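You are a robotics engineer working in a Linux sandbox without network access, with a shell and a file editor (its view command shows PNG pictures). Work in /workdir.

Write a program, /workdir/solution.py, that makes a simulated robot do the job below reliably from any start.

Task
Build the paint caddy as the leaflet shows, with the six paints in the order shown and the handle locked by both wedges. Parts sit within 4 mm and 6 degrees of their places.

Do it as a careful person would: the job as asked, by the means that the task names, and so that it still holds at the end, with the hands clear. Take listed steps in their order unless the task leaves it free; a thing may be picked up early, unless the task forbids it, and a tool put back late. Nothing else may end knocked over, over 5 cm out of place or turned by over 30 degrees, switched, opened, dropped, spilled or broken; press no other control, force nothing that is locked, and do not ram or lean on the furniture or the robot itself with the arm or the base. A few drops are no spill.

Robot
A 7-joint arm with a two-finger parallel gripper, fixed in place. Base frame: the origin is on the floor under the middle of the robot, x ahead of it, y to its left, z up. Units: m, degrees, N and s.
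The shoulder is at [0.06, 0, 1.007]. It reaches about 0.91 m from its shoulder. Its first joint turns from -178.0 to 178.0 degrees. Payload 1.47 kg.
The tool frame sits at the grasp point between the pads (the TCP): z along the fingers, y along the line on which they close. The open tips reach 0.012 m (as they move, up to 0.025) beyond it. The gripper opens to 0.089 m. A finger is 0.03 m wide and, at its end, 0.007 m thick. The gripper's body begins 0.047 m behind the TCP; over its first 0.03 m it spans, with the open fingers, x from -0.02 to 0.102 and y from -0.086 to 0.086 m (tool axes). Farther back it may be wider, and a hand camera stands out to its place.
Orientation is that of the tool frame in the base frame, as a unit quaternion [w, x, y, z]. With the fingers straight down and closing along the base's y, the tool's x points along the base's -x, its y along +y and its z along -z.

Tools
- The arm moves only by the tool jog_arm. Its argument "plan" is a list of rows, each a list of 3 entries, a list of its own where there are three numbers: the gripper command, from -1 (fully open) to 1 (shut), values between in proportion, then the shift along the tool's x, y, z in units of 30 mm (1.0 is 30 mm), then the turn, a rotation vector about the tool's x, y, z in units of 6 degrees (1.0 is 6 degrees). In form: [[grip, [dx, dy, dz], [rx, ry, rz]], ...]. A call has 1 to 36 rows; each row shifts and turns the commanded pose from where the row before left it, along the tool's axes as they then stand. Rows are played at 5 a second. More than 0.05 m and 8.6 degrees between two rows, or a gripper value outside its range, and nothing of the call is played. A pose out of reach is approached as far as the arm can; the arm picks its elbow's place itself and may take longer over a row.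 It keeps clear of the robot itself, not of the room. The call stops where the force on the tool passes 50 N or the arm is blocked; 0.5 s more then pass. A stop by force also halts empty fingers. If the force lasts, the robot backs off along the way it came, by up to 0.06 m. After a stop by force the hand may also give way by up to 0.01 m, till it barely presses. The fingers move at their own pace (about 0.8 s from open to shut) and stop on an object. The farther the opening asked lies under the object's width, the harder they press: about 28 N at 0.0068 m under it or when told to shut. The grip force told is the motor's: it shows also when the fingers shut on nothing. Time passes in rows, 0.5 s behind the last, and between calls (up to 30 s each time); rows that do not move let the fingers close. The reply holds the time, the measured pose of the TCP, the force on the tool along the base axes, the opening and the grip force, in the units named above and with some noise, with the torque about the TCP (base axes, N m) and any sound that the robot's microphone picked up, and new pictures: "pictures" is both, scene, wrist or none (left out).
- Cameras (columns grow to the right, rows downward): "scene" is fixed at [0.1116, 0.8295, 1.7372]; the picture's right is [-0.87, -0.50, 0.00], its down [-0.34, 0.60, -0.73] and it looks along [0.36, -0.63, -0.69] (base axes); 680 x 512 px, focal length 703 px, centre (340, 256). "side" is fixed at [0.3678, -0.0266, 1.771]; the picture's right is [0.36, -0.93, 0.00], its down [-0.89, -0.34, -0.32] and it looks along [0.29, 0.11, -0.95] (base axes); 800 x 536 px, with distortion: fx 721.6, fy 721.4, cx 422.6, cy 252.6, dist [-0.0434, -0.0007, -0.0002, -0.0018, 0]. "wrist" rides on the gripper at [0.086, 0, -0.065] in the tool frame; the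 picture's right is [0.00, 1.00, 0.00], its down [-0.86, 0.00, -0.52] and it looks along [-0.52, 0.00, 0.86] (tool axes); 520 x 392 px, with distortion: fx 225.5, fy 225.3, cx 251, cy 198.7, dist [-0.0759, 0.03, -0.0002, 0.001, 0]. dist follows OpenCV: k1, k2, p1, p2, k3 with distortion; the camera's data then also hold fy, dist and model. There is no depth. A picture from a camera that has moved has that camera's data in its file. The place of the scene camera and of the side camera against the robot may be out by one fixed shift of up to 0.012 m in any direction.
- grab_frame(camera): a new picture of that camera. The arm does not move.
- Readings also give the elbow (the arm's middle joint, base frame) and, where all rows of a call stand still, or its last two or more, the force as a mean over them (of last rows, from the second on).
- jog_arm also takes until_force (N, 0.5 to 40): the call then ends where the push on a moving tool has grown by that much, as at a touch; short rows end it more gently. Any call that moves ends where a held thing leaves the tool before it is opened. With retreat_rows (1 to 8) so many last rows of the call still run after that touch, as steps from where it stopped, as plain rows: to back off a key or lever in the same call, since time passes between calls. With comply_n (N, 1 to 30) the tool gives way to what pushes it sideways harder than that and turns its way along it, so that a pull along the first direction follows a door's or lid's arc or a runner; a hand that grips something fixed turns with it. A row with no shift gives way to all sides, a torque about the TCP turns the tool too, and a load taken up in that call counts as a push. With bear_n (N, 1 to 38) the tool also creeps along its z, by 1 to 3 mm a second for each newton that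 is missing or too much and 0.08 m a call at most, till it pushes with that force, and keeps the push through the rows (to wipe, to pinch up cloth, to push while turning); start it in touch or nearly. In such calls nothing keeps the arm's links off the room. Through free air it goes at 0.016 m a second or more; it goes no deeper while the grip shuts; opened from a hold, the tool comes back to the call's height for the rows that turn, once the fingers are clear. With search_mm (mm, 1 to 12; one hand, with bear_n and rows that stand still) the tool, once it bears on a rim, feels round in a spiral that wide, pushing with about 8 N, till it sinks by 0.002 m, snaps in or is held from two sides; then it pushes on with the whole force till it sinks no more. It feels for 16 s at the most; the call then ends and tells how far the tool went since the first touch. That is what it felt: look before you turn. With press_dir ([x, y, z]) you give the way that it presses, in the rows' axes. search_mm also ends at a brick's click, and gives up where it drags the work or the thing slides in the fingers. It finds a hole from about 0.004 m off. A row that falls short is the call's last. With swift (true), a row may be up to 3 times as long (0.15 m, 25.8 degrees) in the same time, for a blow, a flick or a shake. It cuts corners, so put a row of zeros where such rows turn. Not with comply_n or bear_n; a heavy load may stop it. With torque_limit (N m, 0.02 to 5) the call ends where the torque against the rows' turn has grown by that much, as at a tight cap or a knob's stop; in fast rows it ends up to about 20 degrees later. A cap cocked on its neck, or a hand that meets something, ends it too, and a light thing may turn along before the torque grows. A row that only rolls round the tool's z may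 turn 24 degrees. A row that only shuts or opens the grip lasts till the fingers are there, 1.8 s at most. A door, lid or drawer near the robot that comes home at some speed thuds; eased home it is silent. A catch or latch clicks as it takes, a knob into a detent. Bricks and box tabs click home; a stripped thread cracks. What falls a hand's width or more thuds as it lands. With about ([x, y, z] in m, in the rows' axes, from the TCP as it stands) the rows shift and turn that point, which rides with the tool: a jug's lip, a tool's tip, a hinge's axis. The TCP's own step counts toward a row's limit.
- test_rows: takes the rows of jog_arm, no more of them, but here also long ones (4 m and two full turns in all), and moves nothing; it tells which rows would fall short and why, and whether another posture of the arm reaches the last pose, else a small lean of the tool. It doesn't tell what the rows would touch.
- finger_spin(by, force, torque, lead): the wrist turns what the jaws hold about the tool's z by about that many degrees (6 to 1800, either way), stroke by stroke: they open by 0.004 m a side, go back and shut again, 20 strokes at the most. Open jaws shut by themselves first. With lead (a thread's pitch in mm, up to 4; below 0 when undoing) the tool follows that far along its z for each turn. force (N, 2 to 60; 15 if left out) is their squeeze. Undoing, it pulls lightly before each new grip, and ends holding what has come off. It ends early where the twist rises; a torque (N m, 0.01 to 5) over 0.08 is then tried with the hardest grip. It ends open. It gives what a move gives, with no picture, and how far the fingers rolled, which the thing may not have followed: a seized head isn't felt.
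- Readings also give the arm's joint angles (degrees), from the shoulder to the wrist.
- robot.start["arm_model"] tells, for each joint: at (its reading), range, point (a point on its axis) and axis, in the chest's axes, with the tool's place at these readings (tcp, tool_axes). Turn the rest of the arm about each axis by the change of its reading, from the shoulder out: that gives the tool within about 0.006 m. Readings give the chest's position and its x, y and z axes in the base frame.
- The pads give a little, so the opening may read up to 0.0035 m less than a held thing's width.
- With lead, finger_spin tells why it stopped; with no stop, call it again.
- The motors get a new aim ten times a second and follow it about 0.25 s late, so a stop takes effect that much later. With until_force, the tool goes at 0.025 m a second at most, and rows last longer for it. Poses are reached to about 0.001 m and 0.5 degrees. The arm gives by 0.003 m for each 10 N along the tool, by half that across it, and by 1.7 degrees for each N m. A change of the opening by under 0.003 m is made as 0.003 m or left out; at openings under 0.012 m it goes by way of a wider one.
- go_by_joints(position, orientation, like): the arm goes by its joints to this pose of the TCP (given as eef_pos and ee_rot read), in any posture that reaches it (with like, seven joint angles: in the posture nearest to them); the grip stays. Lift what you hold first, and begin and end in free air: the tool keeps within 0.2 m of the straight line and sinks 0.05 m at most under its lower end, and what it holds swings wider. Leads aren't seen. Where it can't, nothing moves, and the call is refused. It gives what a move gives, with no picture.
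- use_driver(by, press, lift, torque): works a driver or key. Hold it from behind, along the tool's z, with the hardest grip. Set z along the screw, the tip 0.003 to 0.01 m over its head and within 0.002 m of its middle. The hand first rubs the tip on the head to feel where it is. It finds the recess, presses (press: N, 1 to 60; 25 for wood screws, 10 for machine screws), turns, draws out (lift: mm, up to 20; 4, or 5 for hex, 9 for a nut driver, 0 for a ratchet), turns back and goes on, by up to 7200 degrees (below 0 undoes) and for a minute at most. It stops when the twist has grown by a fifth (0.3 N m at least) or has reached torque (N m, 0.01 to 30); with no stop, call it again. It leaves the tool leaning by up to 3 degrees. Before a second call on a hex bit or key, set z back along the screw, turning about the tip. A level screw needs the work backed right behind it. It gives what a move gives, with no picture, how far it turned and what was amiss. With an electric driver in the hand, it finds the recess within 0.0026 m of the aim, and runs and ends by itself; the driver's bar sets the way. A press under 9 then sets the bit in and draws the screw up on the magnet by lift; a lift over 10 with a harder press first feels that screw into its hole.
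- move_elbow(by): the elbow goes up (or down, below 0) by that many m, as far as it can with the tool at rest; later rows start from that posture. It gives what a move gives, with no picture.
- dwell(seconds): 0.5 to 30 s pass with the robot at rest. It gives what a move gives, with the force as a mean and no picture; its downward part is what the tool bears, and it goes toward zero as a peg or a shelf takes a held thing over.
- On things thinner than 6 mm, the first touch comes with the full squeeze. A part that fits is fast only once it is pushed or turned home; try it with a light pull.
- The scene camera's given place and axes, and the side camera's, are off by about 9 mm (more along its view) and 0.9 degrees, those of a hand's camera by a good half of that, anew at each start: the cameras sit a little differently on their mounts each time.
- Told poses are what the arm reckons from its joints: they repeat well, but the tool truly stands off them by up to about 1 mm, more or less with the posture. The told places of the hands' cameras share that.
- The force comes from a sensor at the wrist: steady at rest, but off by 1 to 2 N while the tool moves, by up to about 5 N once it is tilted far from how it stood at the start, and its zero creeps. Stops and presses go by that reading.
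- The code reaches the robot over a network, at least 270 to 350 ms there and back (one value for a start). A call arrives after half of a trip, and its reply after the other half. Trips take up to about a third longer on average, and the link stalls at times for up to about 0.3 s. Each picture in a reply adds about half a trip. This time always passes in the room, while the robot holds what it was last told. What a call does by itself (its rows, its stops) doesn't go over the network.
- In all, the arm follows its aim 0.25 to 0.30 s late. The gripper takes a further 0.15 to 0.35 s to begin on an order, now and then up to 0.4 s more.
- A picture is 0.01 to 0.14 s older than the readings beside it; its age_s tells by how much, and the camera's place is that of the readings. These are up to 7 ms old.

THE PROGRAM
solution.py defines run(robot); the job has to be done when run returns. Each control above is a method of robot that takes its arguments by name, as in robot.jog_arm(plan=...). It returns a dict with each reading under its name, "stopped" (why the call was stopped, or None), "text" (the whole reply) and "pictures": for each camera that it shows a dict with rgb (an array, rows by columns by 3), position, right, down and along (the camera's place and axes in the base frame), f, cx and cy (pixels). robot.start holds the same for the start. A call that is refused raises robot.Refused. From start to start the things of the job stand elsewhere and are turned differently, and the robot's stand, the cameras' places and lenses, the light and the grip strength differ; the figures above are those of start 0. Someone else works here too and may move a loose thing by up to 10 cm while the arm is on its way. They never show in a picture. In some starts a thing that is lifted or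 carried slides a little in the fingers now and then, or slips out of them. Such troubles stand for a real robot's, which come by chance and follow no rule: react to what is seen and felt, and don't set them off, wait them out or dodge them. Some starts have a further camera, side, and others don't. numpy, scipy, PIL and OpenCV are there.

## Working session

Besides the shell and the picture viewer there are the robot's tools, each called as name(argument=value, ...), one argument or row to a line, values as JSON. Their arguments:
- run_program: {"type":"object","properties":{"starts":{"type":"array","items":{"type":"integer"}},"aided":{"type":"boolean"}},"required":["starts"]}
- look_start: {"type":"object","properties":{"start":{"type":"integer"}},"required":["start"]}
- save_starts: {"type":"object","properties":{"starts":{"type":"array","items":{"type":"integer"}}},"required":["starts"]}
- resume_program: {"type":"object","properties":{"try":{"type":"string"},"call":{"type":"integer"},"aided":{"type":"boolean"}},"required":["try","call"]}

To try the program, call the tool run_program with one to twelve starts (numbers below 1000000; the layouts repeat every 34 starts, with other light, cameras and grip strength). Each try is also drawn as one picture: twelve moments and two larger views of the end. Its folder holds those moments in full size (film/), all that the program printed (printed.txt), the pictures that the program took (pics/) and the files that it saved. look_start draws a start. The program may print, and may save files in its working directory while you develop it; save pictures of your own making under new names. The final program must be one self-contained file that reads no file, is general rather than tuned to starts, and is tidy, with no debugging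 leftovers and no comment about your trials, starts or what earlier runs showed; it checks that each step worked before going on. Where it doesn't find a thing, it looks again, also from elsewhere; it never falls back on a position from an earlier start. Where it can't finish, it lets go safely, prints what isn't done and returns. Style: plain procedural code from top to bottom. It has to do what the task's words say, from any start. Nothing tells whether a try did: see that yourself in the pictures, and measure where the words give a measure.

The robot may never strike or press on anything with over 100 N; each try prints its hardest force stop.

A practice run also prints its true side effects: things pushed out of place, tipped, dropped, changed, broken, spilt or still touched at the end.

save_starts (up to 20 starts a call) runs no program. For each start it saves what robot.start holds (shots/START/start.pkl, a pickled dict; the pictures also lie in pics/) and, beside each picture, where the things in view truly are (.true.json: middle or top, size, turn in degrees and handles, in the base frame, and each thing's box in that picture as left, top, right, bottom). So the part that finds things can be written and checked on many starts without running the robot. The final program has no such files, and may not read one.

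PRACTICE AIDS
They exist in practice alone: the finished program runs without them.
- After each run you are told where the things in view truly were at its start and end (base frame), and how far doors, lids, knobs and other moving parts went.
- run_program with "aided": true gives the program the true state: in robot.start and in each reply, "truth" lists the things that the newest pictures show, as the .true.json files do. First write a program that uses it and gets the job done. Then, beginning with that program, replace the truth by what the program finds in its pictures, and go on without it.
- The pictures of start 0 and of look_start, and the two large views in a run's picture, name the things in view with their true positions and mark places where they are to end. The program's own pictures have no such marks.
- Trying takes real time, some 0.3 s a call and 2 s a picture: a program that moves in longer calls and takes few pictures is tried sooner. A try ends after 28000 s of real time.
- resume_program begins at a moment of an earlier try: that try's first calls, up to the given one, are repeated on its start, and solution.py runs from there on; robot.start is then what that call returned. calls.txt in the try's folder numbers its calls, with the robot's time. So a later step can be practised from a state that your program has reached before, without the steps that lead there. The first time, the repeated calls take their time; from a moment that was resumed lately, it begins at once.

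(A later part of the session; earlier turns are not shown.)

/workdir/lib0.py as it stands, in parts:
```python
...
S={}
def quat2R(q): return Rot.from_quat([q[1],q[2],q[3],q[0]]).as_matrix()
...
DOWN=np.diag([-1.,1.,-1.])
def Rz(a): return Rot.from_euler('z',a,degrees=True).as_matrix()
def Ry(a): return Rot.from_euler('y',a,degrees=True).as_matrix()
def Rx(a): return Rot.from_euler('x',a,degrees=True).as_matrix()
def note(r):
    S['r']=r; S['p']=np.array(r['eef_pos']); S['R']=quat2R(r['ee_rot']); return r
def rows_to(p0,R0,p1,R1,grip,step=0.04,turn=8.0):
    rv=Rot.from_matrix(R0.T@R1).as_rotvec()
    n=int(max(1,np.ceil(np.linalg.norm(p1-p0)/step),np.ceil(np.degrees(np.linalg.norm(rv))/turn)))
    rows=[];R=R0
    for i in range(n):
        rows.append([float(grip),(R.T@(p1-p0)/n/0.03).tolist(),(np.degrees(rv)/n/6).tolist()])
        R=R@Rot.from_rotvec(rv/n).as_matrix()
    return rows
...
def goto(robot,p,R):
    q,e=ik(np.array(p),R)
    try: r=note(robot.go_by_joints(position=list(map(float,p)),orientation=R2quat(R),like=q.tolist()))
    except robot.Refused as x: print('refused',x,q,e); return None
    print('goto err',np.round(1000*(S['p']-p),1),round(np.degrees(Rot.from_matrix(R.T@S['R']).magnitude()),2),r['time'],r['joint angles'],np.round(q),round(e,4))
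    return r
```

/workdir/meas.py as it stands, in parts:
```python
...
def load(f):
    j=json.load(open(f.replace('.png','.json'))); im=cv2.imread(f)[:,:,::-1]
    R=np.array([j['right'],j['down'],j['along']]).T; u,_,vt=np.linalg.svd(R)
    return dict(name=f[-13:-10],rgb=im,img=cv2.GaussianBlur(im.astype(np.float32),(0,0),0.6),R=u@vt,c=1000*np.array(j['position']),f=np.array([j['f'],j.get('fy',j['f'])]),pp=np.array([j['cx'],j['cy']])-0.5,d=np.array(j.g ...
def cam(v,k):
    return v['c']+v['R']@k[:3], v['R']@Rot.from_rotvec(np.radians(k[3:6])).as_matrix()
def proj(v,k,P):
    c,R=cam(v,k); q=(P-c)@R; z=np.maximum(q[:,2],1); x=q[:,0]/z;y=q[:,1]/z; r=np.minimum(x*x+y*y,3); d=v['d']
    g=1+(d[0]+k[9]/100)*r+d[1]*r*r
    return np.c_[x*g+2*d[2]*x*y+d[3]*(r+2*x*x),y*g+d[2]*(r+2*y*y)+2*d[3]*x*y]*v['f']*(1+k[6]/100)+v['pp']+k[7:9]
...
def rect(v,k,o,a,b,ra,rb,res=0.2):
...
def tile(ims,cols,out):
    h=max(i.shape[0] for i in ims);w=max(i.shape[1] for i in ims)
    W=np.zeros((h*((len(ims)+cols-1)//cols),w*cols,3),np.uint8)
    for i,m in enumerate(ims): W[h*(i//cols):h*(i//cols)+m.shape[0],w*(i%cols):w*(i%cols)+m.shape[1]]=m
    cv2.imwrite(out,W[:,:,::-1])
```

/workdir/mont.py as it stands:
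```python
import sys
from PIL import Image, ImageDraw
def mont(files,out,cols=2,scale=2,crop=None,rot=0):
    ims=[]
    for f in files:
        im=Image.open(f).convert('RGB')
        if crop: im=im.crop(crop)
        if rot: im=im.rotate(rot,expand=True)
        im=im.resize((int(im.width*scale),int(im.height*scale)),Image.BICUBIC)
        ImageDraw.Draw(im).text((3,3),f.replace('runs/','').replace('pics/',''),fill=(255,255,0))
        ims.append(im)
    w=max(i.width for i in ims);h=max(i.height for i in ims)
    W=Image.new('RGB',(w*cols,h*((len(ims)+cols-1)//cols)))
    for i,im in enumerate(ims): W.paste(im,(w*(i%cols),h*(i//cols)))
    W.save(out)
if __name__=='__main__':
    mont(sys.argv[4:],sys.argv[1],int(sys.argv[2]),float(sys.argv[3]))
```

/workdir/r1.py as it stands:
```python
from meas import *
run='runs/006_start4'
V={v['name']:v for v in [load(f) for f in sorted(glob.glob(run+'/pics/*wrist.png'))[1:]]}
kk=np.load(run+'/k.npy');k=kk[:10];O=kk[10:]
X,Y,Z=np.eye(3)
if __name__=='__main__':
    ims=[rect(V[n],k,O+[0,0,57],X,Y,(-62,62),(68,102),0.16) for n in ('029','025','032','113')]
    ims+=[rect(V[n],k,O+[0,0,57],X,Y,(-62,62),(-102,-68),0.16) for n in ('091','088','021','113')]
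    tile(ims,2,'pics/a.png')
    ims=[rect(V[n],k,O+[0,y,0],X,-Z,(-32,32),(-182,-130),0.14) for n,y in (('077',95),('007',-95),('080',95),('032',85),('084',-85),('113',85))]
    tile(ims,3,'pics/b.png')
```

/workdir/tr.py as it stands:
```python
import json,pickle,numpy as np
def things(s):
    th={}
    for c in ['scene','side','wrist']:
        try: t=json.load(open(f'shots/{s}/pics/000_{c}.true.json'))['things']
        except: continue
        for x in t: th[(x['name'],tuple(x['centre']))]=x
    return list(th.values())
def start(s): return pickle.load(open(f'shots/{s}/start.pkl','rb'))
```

run_program(
  starts=[0],
  aided=true,
)

```text
start 0: the program ran to its end; ended at 103 s after 66 calls; force stops 0; side effects: none; picture: runs/008_start0/film.png
truly, at the start (base frame, m): caddy side middle [0.647, 0.315, 0.774], turned -90.0 degrees; caddy side middle [0.702, 0.315, 0.774], turned -90.0 degrees; caddy divider middle [0.757, 0.315, 0.774], turned -90.0 degrees; bottle deck middle [0.725, -0.195, 0.762], turned -90.0 degrees; sealed red paint middle [0.612, -0.265, 0.799], turned -82.0 degrees; sealed orange paint middle [0.542, -0.125, 0.799], turned -104.0 degrees; sealed yellow paint middle [0.612, -0.195, 0.799], turned -70.0 degrees; sealed green paint middle [0.542, -0.265, 0.799], turned -95.0 degrees; sealed blue paint middle [0.612, -0.125, 0.799], turned -78.0 degrees; sealed purple paint middle [0.542, -0.195, 0.799], turned -108.0 degrees; caddy handle middle [0.552, 0.06, 0.765], turned -90.0 degrees; handle wedge middle [0.557, 0.275, 0.778], turned -90.0 degrees; handle wedge middle [0.557, 0.35, 0.778], turned -90.0 degrees; caddy base middle [0.692, 0.06, 0.836], turned -90.0 degrees; paint caddy work board middle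 [0.647, 0.06, 0.757], turned -90.0 degrees
truly, at the end (base frame, m): caddy side middle [0.647, 0.315, 0.774], turned -90.0 degrees; caddy side middle [0.702, 0.315, 0.774], turned -90.0 degrees; caddy divider middle [0.757, 0.315, 0.774], turned -90.0 degrees; bottle deck middle [0.725, -0.195, 0.762], turned -90.0 degrees; sealed red paint middle [0.612, -0.265, 0.799], turned -82.0 degrees; sealed orange paint middle [0.542, -0.125, 0.799], turned -104.0 degrees; sealed yellow paint middle [0.612, -0.195, 0.799], turned -70.0 degrees; sealed green paint middle [0.542, -0.265, 0.799], turned -95.0 degrees; sealed blue paint middle [0.612, -0.125, 0.799], turned -78.0 degrees; sealed purple paint middle [0.542, -0.195, 0.799], turned -108.0 degrees; caddy handle middle [0.552, 0.06, 0.765], turned -90.0 degrees; handle wedge middle [0.557, 0.275, 0.778], turned -90.0 degrees; handle wedge middle [0.557, 0.35, 0.778], turned -90.0 degrees; caddy base middle [0.692, 0.06, 0.836], turned -90.0 degrees; paint caddy work board middle [0.647, 0.06, 0.757], turned -90.0 degrees; paint caddy leaflet middle [1.004, -0.048, 0.873], turned -89.0 degrees

dither [ 0.06  0.45 -0.81  0.08  0.08  0.  ]
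 re [ 0.26 -0.45 -0.71  0.16 -0.    0.  ]
 re [-0.34  0.25  0.59  0.16 -0.    0.  ]
 re [ 0.66  0.05 -0.51 -0.49  0.16 -0.08]
 re [-0.84  0.35  0.19  0.24 -0.08  0.  ]
  down [ 0.46 -0.35 -1.71  0.24 -0.08 -0.16]
  down [ 0.56 -0.15 -2.61  0.24 -0.08 -0.16]
  down [ 0.76 -0.05 -4.61  0.24 -0.08 -0.16]
  down [ 0.56 -0.15 -5.71  0.24 -0.08 -0.16]
  down [ 0.66 -0.15 -7.51  0.24 -0.08 -0.16]
  down [ 0.46 -0.25 -8.71  0.24 -0.08 -0.16]
plain [ 0.44 -0.2   0.06  0.32 -0.16 -0.16]
dwell [-0.36 -0.3  -0.74  0.32 -0.16 -0.16]
dither [-0.46 -0.4  -0.44  0.32 -0.    0.  ]
 re [ 0.04 -0.4   0.16  0.32 -0.16  0.  ]
 re [-0.16  0.2  -0.14 -0.32 -0.16  0.  ]
 re [ 0.04 -0.1  -0.04  0.24  0.24  0.  ]
 re [-0.46 -0.3  -0.64 -0.32  0.    0.  ]
  down [ 0.34  0.7  -1.14  0.16  0.16  0.16]
  down [ 0.34  0.5  -2.24  0.16  0.16  0.16]
  down [ 0.54  0.4  -4.24  0.16  0.16  0.16]
  down [ 0.44  0.6  -5.44  0.16  0.16  0.16]
  down [ 0.24  0.3  -7.54  0.16  0.16  0.16]
  down [ 0.34  0.3  -8.34  0.16  0.16  0.16]
plain [-0.01 -0.97  0.69  0.16  0.16  0.16]
dwell [ 0.09 -0.77  0.69  0.16  0.16  0.16]
dither [-0.11 -0.27  0.59 -0.08 -0.08 -0.16]
 re [-0.11 -0.17 -0.31  0.16 -0.    0.16]
 re [-0.21 -0.47  0.59  0.08 -0.08  0.  ]
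 re [-0.11  0.43 -0.61 -0.32  0.32  0.  ]
 re [ 0.69 -0.27 -0.01  0.08 -0.08  0.  ]
  down [-0.11  0.43 -1.01  0.08 -0.08  0.  ]
  down [-0.11  0.23 -3.61  0.16 -0.    0.  ]
  down [-0.11  0.33 -4.51  0.08 -0.08  0.  ]
  down [-0.31  0.43 -5.71  0.08 -0.08  0.  ]
  down [-0.21  0.23 -7.71  0.08 -0.08  0.  ]
  down [-0.41  0.23 -8.71  0.08 -0.08  0.  ]
  slow [-0.3  -0.3  -5.5   0.16 -0.    0.  ] 94.7
  slow [ -0.1   -0.2  -10.3    0.08  -0.08   0.  ] 95.8
  slow [  0.1   -0.3  -14.8    0.16  -0.     0.  ] 96.9
  slow [  0.2   -0.2  -20.1    0.16  -0.     0.  ] 98.0
  slow [  0.3   -0.3  -25.2    0.16  -0.     0.  ] 99.2
  slow [ -0.5   -0.8  -30.4    0.08  -0.08   0.  ] 100.3
  slow [ -0.4   -0.7  -34.9    0.16  -0.     0.  ] 101.3
  slow [ -0.5    0.2  -40.3    0.16  -0.     0.  ] 102.5
time: 102.5
eef_pos: [0.6595, 0.0502, 0.9797]
ee_rot: [0.001, -0.707, 0.707, 0.001]
ft_force: [0.0, -0.2, 0.0]
wrist_torque: [0.02, -0.01, 0.0]
finger_gap: 0.0178
grip_force: 0.0
joint angles: [6.7, 25.8, -2.6, 80.4, 1.2, 73.7, 94.0]
elbow: [0.2339, 0.0181, 1.2481]
joints allow a turn about the tool's z of: [90.0, -290.0]
chest position: [0.0001, 0.0001, 1.0069]
chest axes: [[1.0, 0.0, 0.0], [0.0, 1.0, 0.0], [0.0, 0.0, 1.0]]
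```

```bash
cd /workdir; python3 -c "
from tr import *
from lib0 import *
np.set_printoptions(precision=3,suppress=True)
for s in range(0,40,3):
    d=start(s);w=d['pictures']['wrist'];R=quat2R(d['ee_rot'])
    print(s,R.T@(w['position']-d['eef_pos']),R.T@w['along'],w['f'],w['cx'],w['cy'],w['rgb'].shape,w.get('dist'))
"
cat >> lib0.py <<'E'
C={}
def path(robot,way,grip=None,step=0.04,**kw):
    if grip is not None: S['g']=grip
    rows=[]
    for p,R in way:
        rows+=rows_to(C['p'],C['R'],np.array(p,float),R,S['g'],step); C['p'],C['R']=np.array(p,float),R
    while rows:
        r=note(robot.jog_arm(plan=rows[:36],**kw)); rows=rows[36:]
        if r['stopped']:
            C['p'],C['R']=S['p'],S['R']; break
    return r
def grip(robot,g):
    S['g']=g; return note(robot.jog_arm(plan=[[g,[0,0,0],[0,0,0]]]))
def tru(name,O):
    return [(np.round(1000*(np.array(t['centre'])-O)).tolist(),t['yaw'],t['tilt']) for t in S['r']['truth'] if name in t['name']]
np.set_printoptions(precision=2,suppress=True,linewidth=150)
E
cat > body.py <<'E'
def run(robot):
    note(robot.start); S['g']=-1; S['m']=robot.start['arm_model']
    O=np.array([0.5924,0.0108,0.7489]); K=lambda *a:O+np.array(a)/1000
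    RB=Rz(-90)@DOWN
    goto(robot,K(-45,255,300),RB); C['p'],C['R']=K(-45,255,300),RB
    path(robot,[(K(-45,255,100),RB)],0.5)
    path(robot,[(K(-45,255,56),RB)],step=0.02); robot.grab_frame(camera='wrist')
    r=grip(robot,1); print(r['finger_gap'],r['grip_force'],r['ft_force'],r['wrist_torque']); robot.grab_frame(camera='wrist')
    path(robot,[(K(-45,255,130),RB)],step=0.02); r=note(robot.dwell(seconds=1)); print(r['finger_gap'],r['ft_force'],r['wrist_torque'],tru('side',O));robot.grab_frame(camera='wrist')
    path(robot,[(K(-100,255,130),RB),(K(-100,0,130),RB),(K(-47,0,130),RB)],step=0.02);robot.grab_frame(camera='wrist')
    for dx,dy in [(0,0),(0.7,0),(-0.7,0),(1.4,0),(-1.4,0),(2.1,0),(-2.1,0),(0,0.7),(0,-0.7),(0,1.4),(0,-1.4),(0,2.1),(0,-2.1)]:
        path(robot,[(K(-47+dx,dy,121),RB)]); e=1000*(S['p']-K(-47,0,116)); a=np.degrees(Rot.from_matrix(S['R']@RB.T).as_rotvec())
        if dx==dy==0: robot.grab_frame(camera='wrist')
        r=path(robot,[(K(-47+dx,dy,108),RB)],step=0.002,until_force=5)
        print(dx,dy,'pre',e,a,'post',1000*(S['p']-K(-47,0,116)),r['ft_force'],r['wrist_torque'],r['stopped'],tru('base',O))
        if dx==1.4: print(r['text'])
        path(robot,[(K(-47+dx,dy,121),RB)]);
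E
cat lib0.py body.py > solution.py
```

```text
0 [ 0.086  0.001 -0.065] [-0.516 -0.001  0.856] 225.5 251.0 198.7 (392, 520, 3) [-0.076  0.03  -0.     0.001  0.   ]
3 [ 0.087 -0.001 -0.065] [-0.518  0.001  0.855] 225.5 251.0 198.7 (392, 520, 3) [-0.076  0.03  -0.     0.001  0.   ]
6 [ 0.087  0.    -0.065] [-0.517 -0.002  0.856] 225.5 251.0 198.7 (392, 520, 3) [-0.076  0.03  -0.     0.001  0.   ]
9 [ 0.086  0.001 -0.065] [-0.517  0.     0.856] 225.5 251.0 198.7 (392, 520, 3) [-0.076  0.03  -0.     0.001  0.   ]
12 [ 0.086  0.001 -0.065] [-0.517  0.001  0.856] 225.5 251.0 198.7 (392, 520, 3) [-0.076  0.03  -0.     0.001  0.   ]
15 [ 0.087 -0.001 -0.065] [-0.517 -0.     0.856] 225.5 251.0 198.7 (392, 520, 3) [-0.076  0.03  -0.     0.001  0.   ]
18 [ 0.086  0.001 -0.065] [-0.518 -0.001  0.855] 225.5 251.0 198.7 (392, 520, 3) [-0.076  0.03  -0.     0.001  0.   ]
21 [ 0.086 -0.    -0.065] [-0.518  0.     0.856] 225.5 251.0 198.7 (392, 520, 3) [-0.076  0.03  -0.     0.001  0.   ]
24 [ 0.087  0.001 -0.065] [-0.517  0.     0.856] 225.5 251.0 198.7 (392, 520, 3) [-0.076  0.03  -0.     0.001  0.   ]
27 [ 0.086  0.001 -0.065] [-0.516 -0.001  0.856] 225.5 251.0 198.7 (392, 520, 3) [-0.076  0.03  -0.     0.001  0.   ]
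30 [ 0.086 -0.001 -0.065] [-0.517 -0.     0.856] 225.5 251.0 198.7 (392, 520, 3) [-0.076  0.03  -0.     0.001  0.   ]
33 [ 0.087  0.    -0.065] [-0.519  0.     0.855] 225.5 251.0 198.7 (392, 520, 3) [-0.076  0.03  -0.     0.001  0.   ]
36 [ 0.087 -0.    -0.065] [-0.517 -0.001  0.856] 225.5 251.0 198.7 (392, 520, 3) [-0.076  0.03  -0.     0.001  0.   ]
39 [ 0.087 -0.001 -0.065] [-0.518  0.001  0.855] 225.5 251.0 198.7 (392, 520, 3) [-0.076  0.03  -0.     0.001  0.   ]
```

run_program(
  starts=[4],
  aided=true,
)

```text
start 4: the program ran to its end; ended at 76 s after 51 calls; force stops 0; side effects: caddy side1 is still touched; picture: runs/009_start4/film.png
truly, at the start (base frame, m): caddy side middle [0.547, 0.265, 0.774], turned -90.0 degrees; caddy side middle [0.602, 0.265, 0.774], turned -90.0 degrees; caddy divider middle [0.657, 0.265, 0.774], turned -90.0 degrees; bottle deck middle [0.625, -0.245, 0.762], turned -90.0 degrees; sealed red paint middle [0.512, -0.315, 0.799], turned -82.0 degrees; sealed orange paint middle [0.442, -0.175, 0.799], turned -104.0 degrees; sealed yellow paint middle [0.512, -0.245, 0.799], turned -70.0 degrees; sealed green paint middle [0.442, -0.315, 0.799], turned -95.0 degrees; sealed blue paint middle [0.512, -0.175, 0.799], turned -78.0 degrees; sealed purple paint middle [0.442, -0.245, 0.799], turned -108.0 degrees; caddy handle middle [0.452, 0.01, 0.765], turned -90.0 degrees; handle wedge middle [0.457, 0.225, 0.778], turned -90.0 degrees; handle wedge middle [0.457, 0.3, 0.778], turned -90.0 degrees; caddy base middle [0.592, 0.01, 0.836], turned -90.0 degrees
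truly, at the end (base frame, m): caddy side middle [0.546, 0.008, 0.84], turned -90.0 degrees; caddy side middle [0.602, 0.265, 0.774], turned -90.0 degrees; caddy divider middle [0.657, 0.265, 0.774], turned -90.0 degrees; bottle deck middle [0.625, -0.245, 0.762], turned -90.0 degrees; sealed red paint middle [0.512, -0.315, 0.799], turned -82.0 degrees; sealed orange paint middle [0.442, -0.175, 0.799], turned -104.0 degrees; sealed yellow paint middle [0.512, -0.245, 0.799], turned -70.0 degrees; sealed green paint middle [0.442, -0.315, 0.799], turned -95.0 degrees; sealed blue paint middle [0.512, -0.175, 0.799], turned -78.0 degrees; sealed purple paint middle [0.442, -0.245, 0.799], turned -108.0 degrees; caddy handle middle [0.452, 0.01, 0.765], turned -90.0 degrees; handle wedge middle [0.457, 0.225, 0.778], turned -90.0 degrees; handle wedge middle [0.457, 0.3, 0.778], turned -90.0 degrees; caddy base middle [0.591, 0.01, 0.836], turned -90.0 degrees; paint caddy work board middle [0.547, 0.01, 0.757], turned -90.0 degrees; paint caddy leaflet middle [0.872, 0.097, 0.873], turned -103.0 degrees
0.0, 0.0], [0.0, 1.0, 0.0], [0.0, 0.0, 1.0]]
stopped in row 5: the force on the tool changed by as much as was asked; the commanded pose now lies on the row's line, as far along as the tool got
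-1.4 0 pre [-0.8  0.3  4.6] [-0.16 -0.   -0.32] post [-0.7  0.  -7.8] [0.2, -0.1, 0.0] [0.01, -0.01, 0.02] None [([-0.0, -1.0, 87.0], -90.0, 0)]
2.1 0 pre [ 2.3 -0.3  4.6] [ 0.24  0.08 -0.32] post [ 2.8 -0.1 -0.5] [-0.4, -0.2, 0.6] [0.03, -0.01, 0.0] stopped in row 6: the force on the tool changed by as much as was asked; the commanded pose now lies on the row's line, as far along as the tool got [([-1.0, -1.0, 87.0], -90.0, 0)]
-2.1 0 pre [-2.2 -0.2  4.8] [-0.24 -0.08  0.32] post [-2.1 -0.1 -8.6] [0.9, -0.6, 0.2] [0.13, -0.07, -0.07] None [([-1.0, -1.0, 87.0], -90.0, 0)]
0 0.7 pre [-0.4  0.6  4.4] [-0.08 -0.08  0.16] post [-0.5  0.8 -2. ] [-0.6, -0.6, 0.2] [0.1, 0.02, 0.05] stopped in row 6: the force on the tool changed by as much as was asked; the commanded pose now lies on the row's line, as far along as the tool got [([-1.0, -1.0, 87.0], -90.0, 0)]
0 -0.7 pre [ 0.4 -0.3  5.1] [-0.08 -0.08 -0.32] post [-0.4 -0.2 -2. ] [-0.6, -0.4, 0.1] [0.08, 0.01, 0.0] stopped in row 7: the force on the tool changed by as much as was asked; the commanded pose now lies on the row's line, as far along as the tool got [([-1.0, -1.0, 87.0], -90.0, 0)]
0 1.4 pre [0.2 0.9 5.1] [-0.24 -0.08 -0.08] post [ 0.1  0.8 -1.8] [-0.4, -0.3, -0.1] [0.04, 0.02, -0.02] stopped in row 6: the force on the tool changed by as much as was asked; the commanded pose now lies on the row's line, as far along as the tool got [([-1.0, -1.0, 87.0], -90.0, 0)]
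0 -1.4 pre [ 0.1 -2.   5.5] [-0.41 -0.24 -0.  ] post [ 0.8 -2.3 -1.4] [-0.2, -0.5, 0.3] [0.05, 0.03, 0.0] stopped in row 7: the force on the tool changed by as much as was asked; the commanded pose now lies on the row's line, as far along as the tool got [([-1.0, -1.0, 87.0], -90.0, 0)]
0 2.1 pre [0.2 3.3 4.8] [ 0.16  0.   -0.  ] post [-0.6  2.7 -2.3] [-0.6, -0.4, -0.1] [0.04, 0.02, -0.02] stopped in row 7: the force on the tool changed by as much as was asked; the commanded pose now lies on the row's line, as far along as the tool got [([-1.0, -1.0, 87.0], -90.0, 0)]
0 -2.1 pre [ 0.1 -1.6  4.7] [ 0.16  0.   -0.  ] post [-0.5 -2.  -2.2] [-0.7, -0.4, -0.3] [0.07, 0.0, -0.01] stopped in row 6: the force on the tool changed by as much as was asked; the commanded pose now lies on the row's line, as far along as the tool got [([-1.0, -1.0, 87.0], -90.0, 0)]
```

```bash
cd /workdir; sed 's/stopped in row.*tool got/STOP/' runs/009_start4/printed.txt | grep -v -E "^(chest|elbow|joint|time|eef|ee_|grip_|finger|ft_|wrist)" | head -8 | cut -c1-230; python3 -c "
from mont import *; import glob
f=sorted(glob.glob('runs/009_start4/pics/*wrist.png'))[1:]
mont(f[1:],'pics/a.png',2,1.6)"
```

```text
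goto err [-0.2  0.3 -0.5] 0.28 4.9 [25.8, 15.7, 3.5, 83.6, -1.1, 80.9, -60.8] [ 29.  15.   0.  84.  -0.  81. -61.] 0.0
0.0059 27.4 [0.1, -0.2, 0.1] [0.03, 0.02, 0.0]
0.0059 [-0.2, -0.3, -0.6] [0.04, -0.03, 0.0] [([-45.0, 253.0, 99.0], -90.0, 0), ([10.0, 254.0, 25.0], -90.0, 0)]
0 0 pre [0.2 0.1 5.2] [-0.08 -0.08  0.16] post [ 0.1  0.  -7.9] [-0.4, 0.3, -0.3] [-0.04, -0.05, 0.0] None [([-0.0, -1.0, 87.0], -90.0, 0)]
0.7 0 pre [0.4 0.5 4.7] [-0.08 -0.08  0.16] post [ 0.4  0.2 -8.7] [-0.1, -0.2, -0.4] [0.04, -0.01, 0.0] None [([1.0, -1.0, 87.0], -90.0, 0)]
-0.7 0 pre [-0.5 -0.2  4.7] [-0.08 -0.08  0.16] post [ 0.   0.4 -9.2] [-0.1, 0.0, -0.4] [0.0, -0.06, 0.0] None [([1.0, -1.0, 87.0], -90.0, 0)]
1.4 0 pre [2.1 0.1 3.3] [-0.08 -0.08  0.16] post [ 1.2  0.2 -1.4] [-0.7, -0.6, 0.4] [0.11, 0.04, 0.06] STOP [([-0.0, -1.0, 87.0], -90.0, 0)]
STOP
```

View /workdir/pics/a.png

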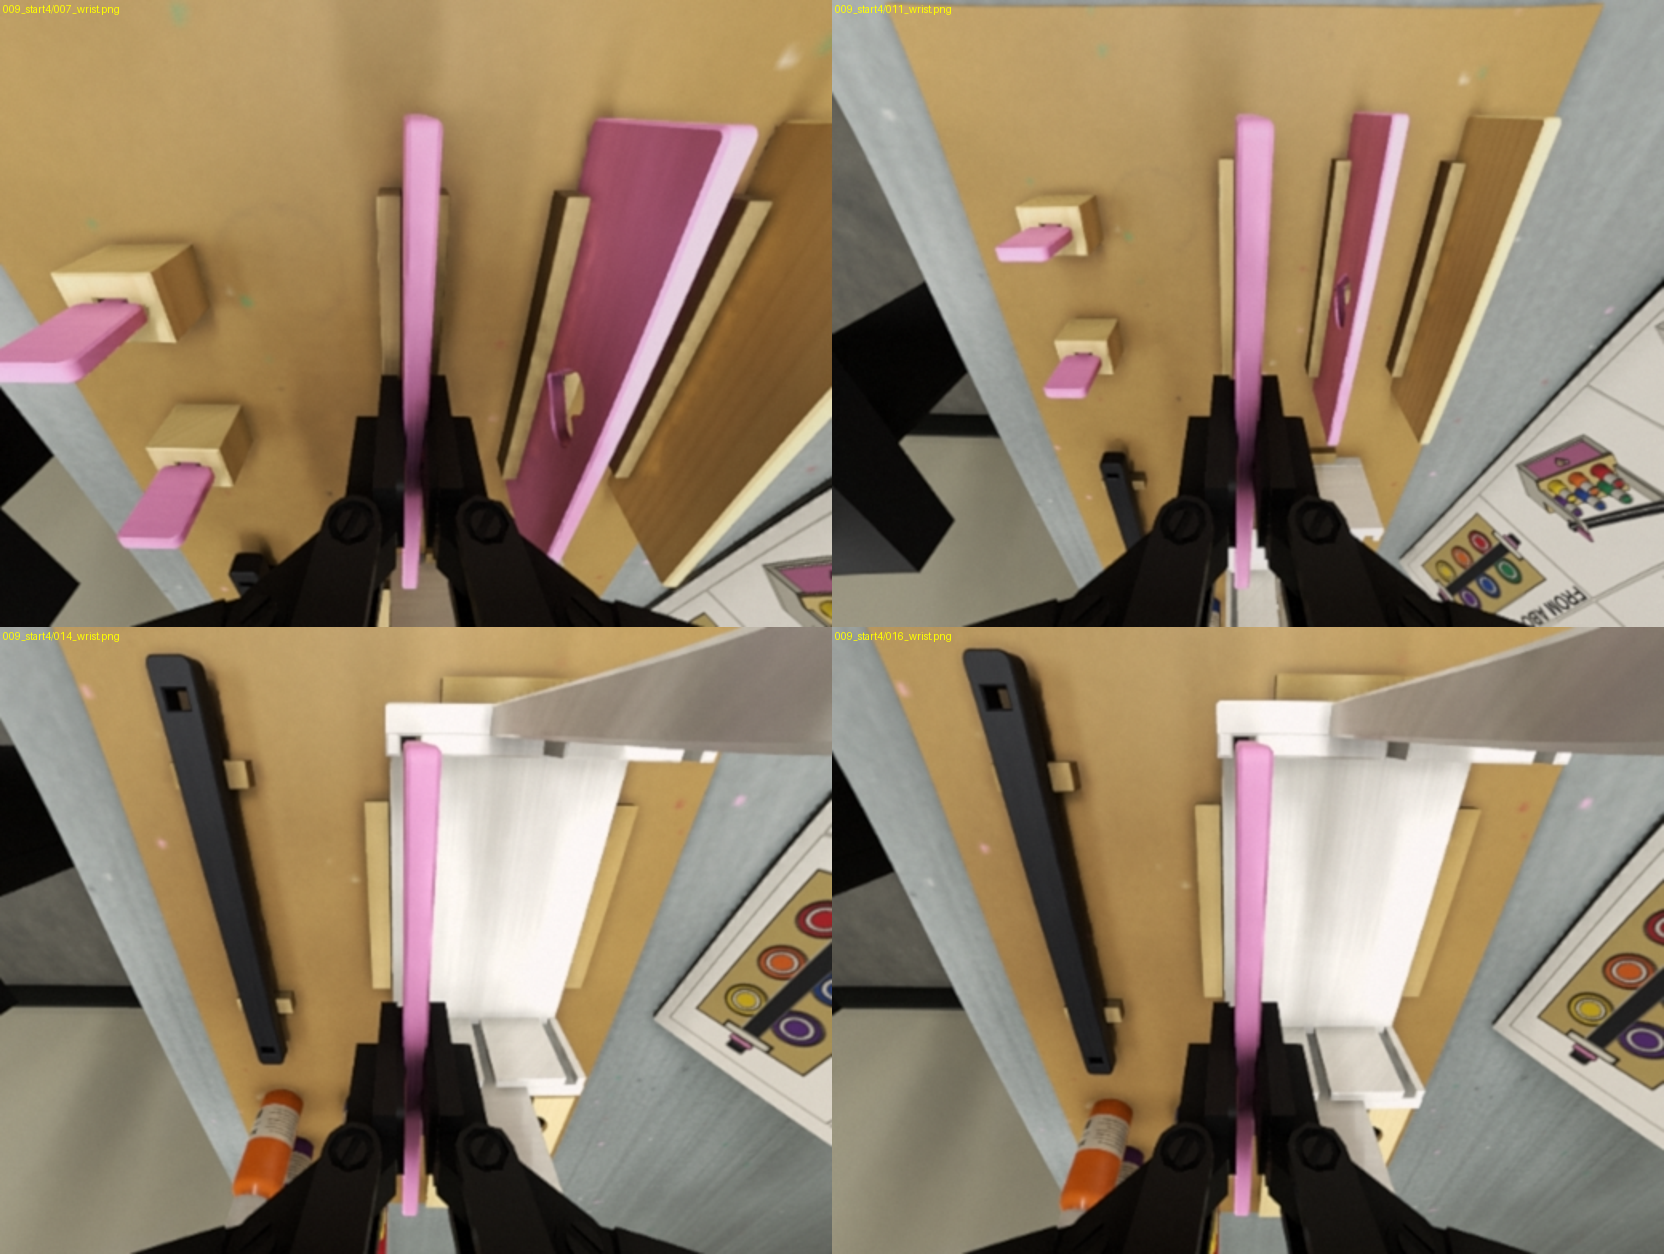

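```bash
cd /workdir; cat > r3.py <<'E'
from r1 import *
def side(n,c,ra,rb,res):
    v=V[n]; cc=cam(v,k)[0]; d=cc-(O+c); d[2]=0; d/=np.linalg.norm(d); a=np.cross(Z,d)
    return rect(v,k,O+c,a,-Z,ra,rb,res)
ims=[side('010',[-80,-255,0],(-25,25),(-115,12),0.2),side('084',[-80,-185,0],(-25,25),(-115,12),0.2),side('088',[-150,-185,0],(-25,25),(-115,12),0.2),
 rect(V['043'],k,O+[-135,212,0],X,-Z,(-22,22),(-65,5),0.12),rect(V['073'],k,O+[-135,293,0],X,-Z,(-22,22),(-65,5),0.12),
 rect(V['029'],k,O+[0,80,0],X,-Z,(-10,10),(-68,-30),0.07),rect(V['029'],k,O+[0,80,0],X,-Z,(38,58),(-68,-30),0.07)]
tile(ims,7,'pics/a.png')
E
python3 r3.py; cat > leaf.py <<'E'
from tr import *
import cv2
from meas import *
# crop round the "from above" cell in each start's scene/side picture: the olive-brown patch with six coloured dots
ims=[]
for s in range(40):
    th=things(s); h=np.array([x for x in th if x['name']=='caddy handle'][0]['centre'])*1000
    best=None
    for c in ('side','scene'):
        v=load(f'shots/{s}/pics/000_{c}.png')
        A,B=np.meshgrid(np.arange(250,-330,-1.6),np.arange(150,-10,-1.6))
        P=np.c_[h[0]+140+190+B.ravel()*0.64,h[1]+A.ravel(),749+B.ravel()*0.77]
        uv=proj(v,np.zeros(10),P).reshape(*A.shape,2).astype(np.float32)
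        im=cv2.remap(np.ascontiguousarray(v['rgb']),uv[...,0],uv[...,1],cv2.INTER_CUBIC)
        sc=(im.sum(2)>0).mean()*np.abs(np.diff(uv,axis=0)).mean()
        if best is None or sc>best[0]: best=(sc,im)
    im=best[1].copy(); cv2.putText(im,str(s),(2,12),0,0.45,(255,0,0)); ims.append(im)
tile(ims,5,'pics/b.png')
E
python3 leaf.py
```

```text
(no output)
```

View /workdir/pics/a.png

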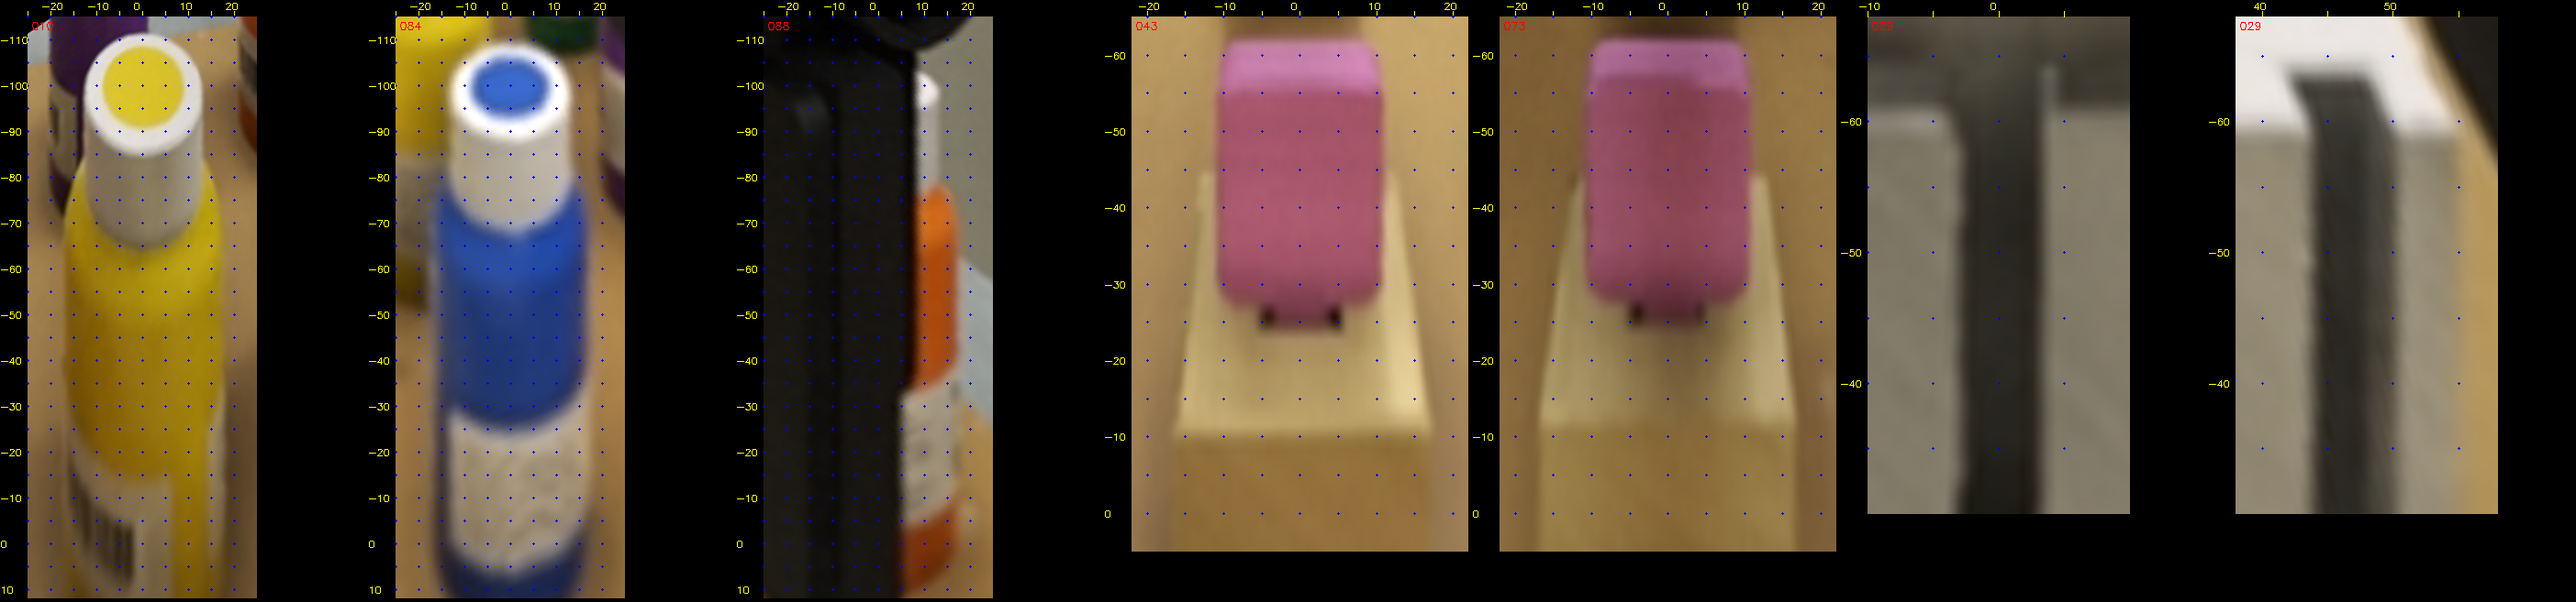

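View /workdir/pics/b.png

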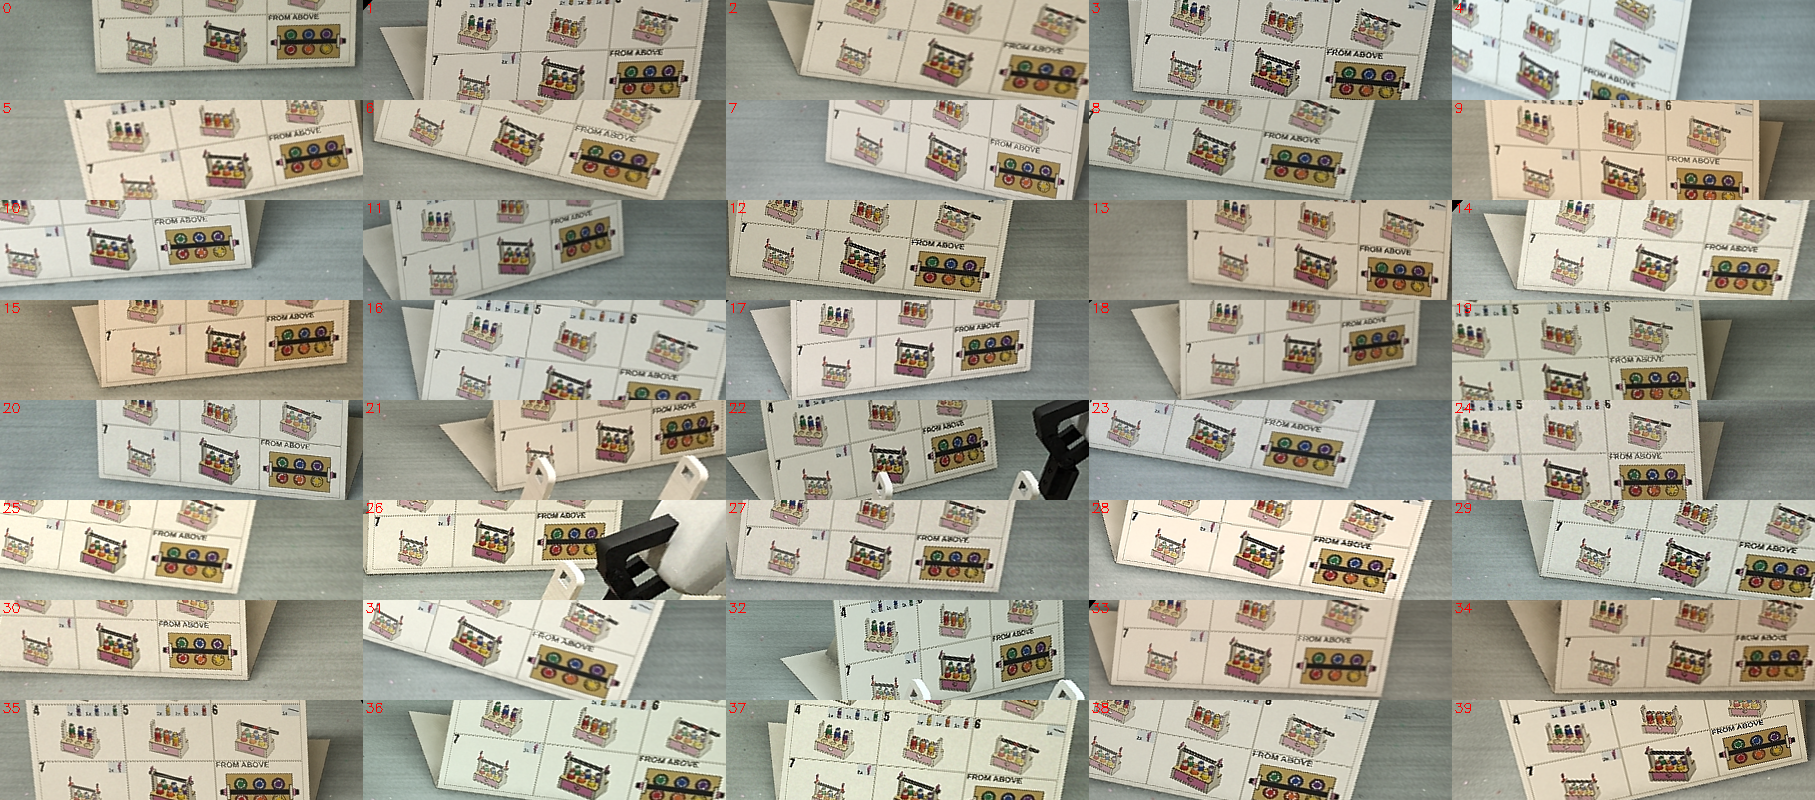

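```bash
cd /workdir; cat > body.py <<'E'
def run(robot):
    note(robot.start); S['g']=-1; S['m']=robot.start['arm_model']
    O=np.array([0.5924,0.0108,0.7486]); K=lambda *a:O+np.array(a)/1000
    RB=Rz(-90)@DOWN
    def go(p,R): goto(robot,p,R); C['p'],C['R']=p,R
    def rep(t): r=S['r']; print(t,1000*(S['p']-O),r['finger_gap'],r['ft_force'],r['wrist_torque'],'STOP' if r['stopped'] else '')
    go(K(0,-24,300),RB)
    path(robot,[(K(0,-24,200),RB)],0.85)
    path(robot,[(K(0,-24,64),RB)],step=0.005,until_force=4); rep('down')
    path(robot,[(K(0,-5,64),RB)],step=0.001,until_force=2); rep('cam side'); print(tru('base',O))
    path(robot,[(K(0,-24,64),RB)])
    path(robot,[(K(0,-48,64),RB)],step=0.001,until_force=2); rep('box side'); print(tru('base',O))
    path(robot,[(K(0,-24,64),RB)])
    path(robot,[(K(0,-24,20),RB)],step=0.001,until_force=2); rep('floor')
    path(robot,[(K(0,-24,64),RB),(K(0,-24,260),RB)])
    for x,tilt in ((-45,4),(10,7),(65,10)):
        R=Ry(-tilt)@Rx(25)@RB
        c=K(x,230,38); p=c-0.018*R[:,2]
        path(robot,[(p+[0,0,0.2],R),(p+[0,0,0.05],R)],0.55)
        path(robot,[(p,R)],step=0.003,until_force=4); rep('at %d'%tilt)
        grip(robot,1); note(robot.dwell(seconds=0.5)); rep('shut'); robot.grab_frame(camera='wrist'); note(robot.dwell(seconds=0.5)); print(tru('side',O),tru('divi',O))
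        for h in (3,6,9,14):
            path(robot,[(p+[0,0,h/1000],R)],step=0.001,until_force=25); rep(' lift'); print(tru('side',O),tru('divi',O))
        robot.grab_frame(camera='wrist')
        R2=Rx(25)@RB; c2=K(-100,230,38)+[-(x+45)/1000*0.0,-(x+45)/1000*0,0]
        if x!=-45: c2=K(x-28,230,38)
        p2=c2-0.018*R2[:,2]
        path(robot,[(p+[0,0,0.03],R),(p2+[0,0,0.03],R2),(p2+[0,0,0.004],R2)],step=0.02)
        path(robot,[(p2-[0,0,0.005],R2)],step=0.001,until_force=3); rep('set')
        grip(robot,0.7); path(robot,[(p2+[0,0,0.1],R2)]); robot.grab_frame(camera='wrist'); note(robot.dwell(seconds=0.5)); print(tru('side',O),tru('divi',O))
    path(robot,[(K(0,230,300),RB)])
    R=Rz(41-180)@DOWN
    go(K(33,-228,300),R)
    path(robot,[(K(33,-228,70),R)],-0.49); robot.grab_frame(camera='wrist')
    path(robot,[(K(33,-228,25),R)],step=0.002,until_force=3); rep('deck')
    grip(robot,1); rep('shut'); robot.grab_frame(camera='wrist')
    path(robot,[(K(33,-228,200),R)],step=0.02); note(robot.dwell(seconds=0.5)); rep('up'); print(tru('deck',O)); robot.grab_frame(camera='wrist'); robot.grab_frame(camera='scene')
    path(robot,[(K(0,27,200),R)],step=0.02); robot.grab_frame(camera='wrist')
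    for dy in (0,0.8,-0.8,1.6,-1.6):
        path(robot,[(K(0,27+dy,194),R)]); rep('hover')
        path(robot,[(K(0,27+dy,170),R)],step=0.001,until_force=3); rep(' probe'); print(tru('deck',O),tru('base',O))
        path(robot,[(K(0,27+dy,194),R)])
    robot.grab_frame(camera='scene')
E
cat lib0.py body.py > solution.py
```

```text
(no output)
```

run_program(
  starts=[4],
  aided=true,
)

```text
start 4: the program ran to its end; ended at 171 s after 89 calls; force stops 0; side effects: caddy deck is still touched; picture: runs/010_start4/film.png
truly, at the start (base frame, m): caddy side middle [0.547, 0.265, 0.774], turned -90.0 degrees; caddy side middle [0.602, 0.265, 0.774], turned -90.0 degrees; caddy divider middle [0.657, 0.265, 0.774], turned -90.0 degrees; bottle deck middle [0.625, -0.245, 0.762], turned -90.0 degrees; sealed red paint middle [0.512, -0.315, 0.799], turned -82.0 degrees; sealed orange paint middle [0.442, -0.175, 0.799], turned -104.0 degrees; sealed yellow paint middle [0.512, -0.245, 0.799], turned -70.0 degrees; sealed green paint middle [0.442, -0.315, 0.799], turned -95.0 degrees; sealed blue paint middle [0.512, -0.175, 0.799], turned -78.0 degrees; sealed purple paint middle [0.442, -0.245, 0.799], turned -108.0 degrees; caddy handle middle [0.452, 0.01, 0.765], turned -90.0 degrees; handle wedge middle [0.457, 0.225, 0.778], turned -90.0 degrees; handle wedge middle [0.457, 0.3, 0.778], turned -90.0 degrees; caddy base middle [0.592, 0.01, 0.836], turned -90.0 degrees
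truly, at the end (base frame, m): caddy side middle [0.494, 0.265, 0.774], turned -90.0 degrees; caddy side middle [0.574, 0.265, 0.774], turned -90.0 degrees; caddy divider middle [0.629, 0.264, 0.774], turned -90.0 degrees; bottle deck middle [0.592, 0.009, 0.93], turned -90.0 degrees; sealed red paint middle [0.512, -0.315, 0.799], turned -82.0 degrees; sealed orange paint middle [0.442, -0.175, 0.799], turned -104.0 degrees; sealed yellow paint middle [0.512, -0.245, 0.799], turned -70.0 degrees; sealed green paint middle [0.442, -0.315, 0.799], turned -95.0 degrees; sealed blue paint middle [0.512, -0.175, 0.799], turned -78.0 degrees; sealed purple paint middle [0.442, -0.245, 0.799], turned -108.0 degrees; caddy handle middle [0.453, 0.01, 0.765], turned -90.0 degrees; handle wedge middle [0.458, 0.225, 0.778], turned -90.0 degrees; handle wedge middle [0.458, 0.3, 0.778], turned -90.0 degrees; caddy base middle [0.592, 0.009, 0.836], turned -90.0 degrees; paint caddy work board middle [0.548, 0.01, 0.757], turned -90.0 degrees; paint caddy leaflet middle [0.872, 0.097, 0.873], turned -103.0 degrees
.06, 0.01, 0.02] 
shut [ 58.3 224.5  53.7] 0.0059 [-7.0, -1.6, 2.7] [0.07, 0.41, -0.27] 
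[([-98.0, 254.0, 25.0], -90.0, 0), ([-18.0, 254.0, 25.0], -90.0, 0)] [([63.0, 255.0, 25.0], -90.0, 8)]
 lift [ 58.5 224.5  54. ] 0.0059 [-4.0, 0.2, -1.1] [0.14, 0.23, 0.04] 
[([-98.0, 254.0, 25.0], -90.0, 0), ([-18.0, 254.0, 25.0], -90.0, 0)] [([63.0, 255.0, 26.0], -90.0, 8)]
 lift [ 58.3 224.3  56.5] 0.0059 [-4.3, -0.5, -2.1] [0.12, 0.27, -0.14] 
[([-98.0, 254.0, 25.0], -90.0, 0), ([-18.0, 254.0, 25.0], -90.0, 0)] [([63.0, 254.0, 28.0], -90.0, 8)]
 lift [ 58.2 224.5  59.5] 0.0059 [-4.4, -0.2, -1.9] [0.08, 0.26, -0.15] 
[([-98.0, 254.0, 25.0], -90.0, 0), ([-18.0, 254.0, 25.0], -90.0, 0)] [([63.0, 254.0, 31.0], -90.0, 8)]
 lift [ 61.8 223.3  67.9] 0.0059 [0.0, -0.3, -0.5] [0.04, 0.0, 0.01] 
[([-98.0, 254.0, 25.0], -90.0, 0), ([-18.0, 254.0, 25.0], -90.0, 0)] [([67.0, 253.0, 40.0], -90.0, 9)]
set [ 36.4 222.7  53.9] 0.0059 [0.3, -0.2, 0.2] [0.03, 0.01, 0.01] STOP
[([-98.0, 254.0, 25.0], -90.0, 0), ([-18.0, 254.0, 25.0], -90.0, 0)] [([37.0, 253.0, 25.0], -90.0, 0)]
goto err [ 0.2 -1.3  0.9] 0.22 121.3 [-21.3, 27.7, 0.3, 66.2, 0.0, 85.9, -61.9] [-21.  28.   0.  66.  -0.  86. -62.] 0.0
deck [  33.5 -227.8   24.3] 0.0662 [0.3, -0.1, -0.1] [0.03, 0.04, 0.01] 
shut [  33.2 -228.1   24.9] 0.0488 [0.4, -0.3, -0.2] [0.04, 0.02, 0.01] 
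up [  33.2 -227.8  199.2] 0.0488 [0.1, -0.8, -0.7] [0.13, 0.02, 0.01] 
[([33.0, -255.0, 187.0], -90.0, 0)]
hover [  1.   27.7 193.6] 0.0488 [0.1, -0.4, -0.4] [0.07, 0.02, 0.01] 
 probe [  0.7  26.5 187.6] 0.0488 [-0.2, -1.6, 0.4] [0.11, 0.04, 0.04] STOP
[([1.0, -1.0, 176.0], -90.0, 0)] [([1.0, -2.0, 87.0], -90.0, 0)]
hover [ -0.2  29.1 193.7] 0.0488 [-0.2, -0.5, -0.7] [0.08, -0.03, 0.0] 
 probe [ -0.1  29.3 188.7] 0.0488 [-0.3, -0.7, 0.9] [0.14, 0.0, 0.02] STOP
[([-0.0, 2.0, 177.0], -90.0, 0)] [([1.0, -2.0, 87.0], -90.0, 0)]
hover [ -0.5  25.8 194.2] 0.0488 [-0.2, -0.5, -0.7] [0.09, -0.02, 0.01] 
 probe [ -0.1  25.8 168.7] 0.0488 [0.0, -0.4, -0.5] [0.08, -0.02, 0.04] 
[([-0.0, -1.0, 157.0], -91.0, 1)] [([-0.0, -2.0, 87.0], -90.0, 0)]
hover [  0.1  28.4 192.9] 0.0488 [-0.1, -0.6, -0.7] [0.1, -0.01, 0.01] 
 probe [  0.2  28.1 188.9] 0.0488 [-0.3, -0.6, 0.5] [0.12, 0.0, 0.02] STOP
[([-0.0, 1.0, 177.0], -91.0, 0)] [([-0.0, -2.0, 87.0], -90.0, 0)]
hover [ -0.1  25.9 194.1] 0.0488 [0.1, -0.5, -0.4] [0.08, 0.02, 0.01] 
 probe [ -0.3  25.5 168.9] 0.0488 [0.1, -0.3, -0.5] [0.07, 0.01, 0.01] 
[([-0.0, -2.0, 157.0], -90.0, 1)] [([-0.0, -2.0, 87.0], -90.0, 0)]
```

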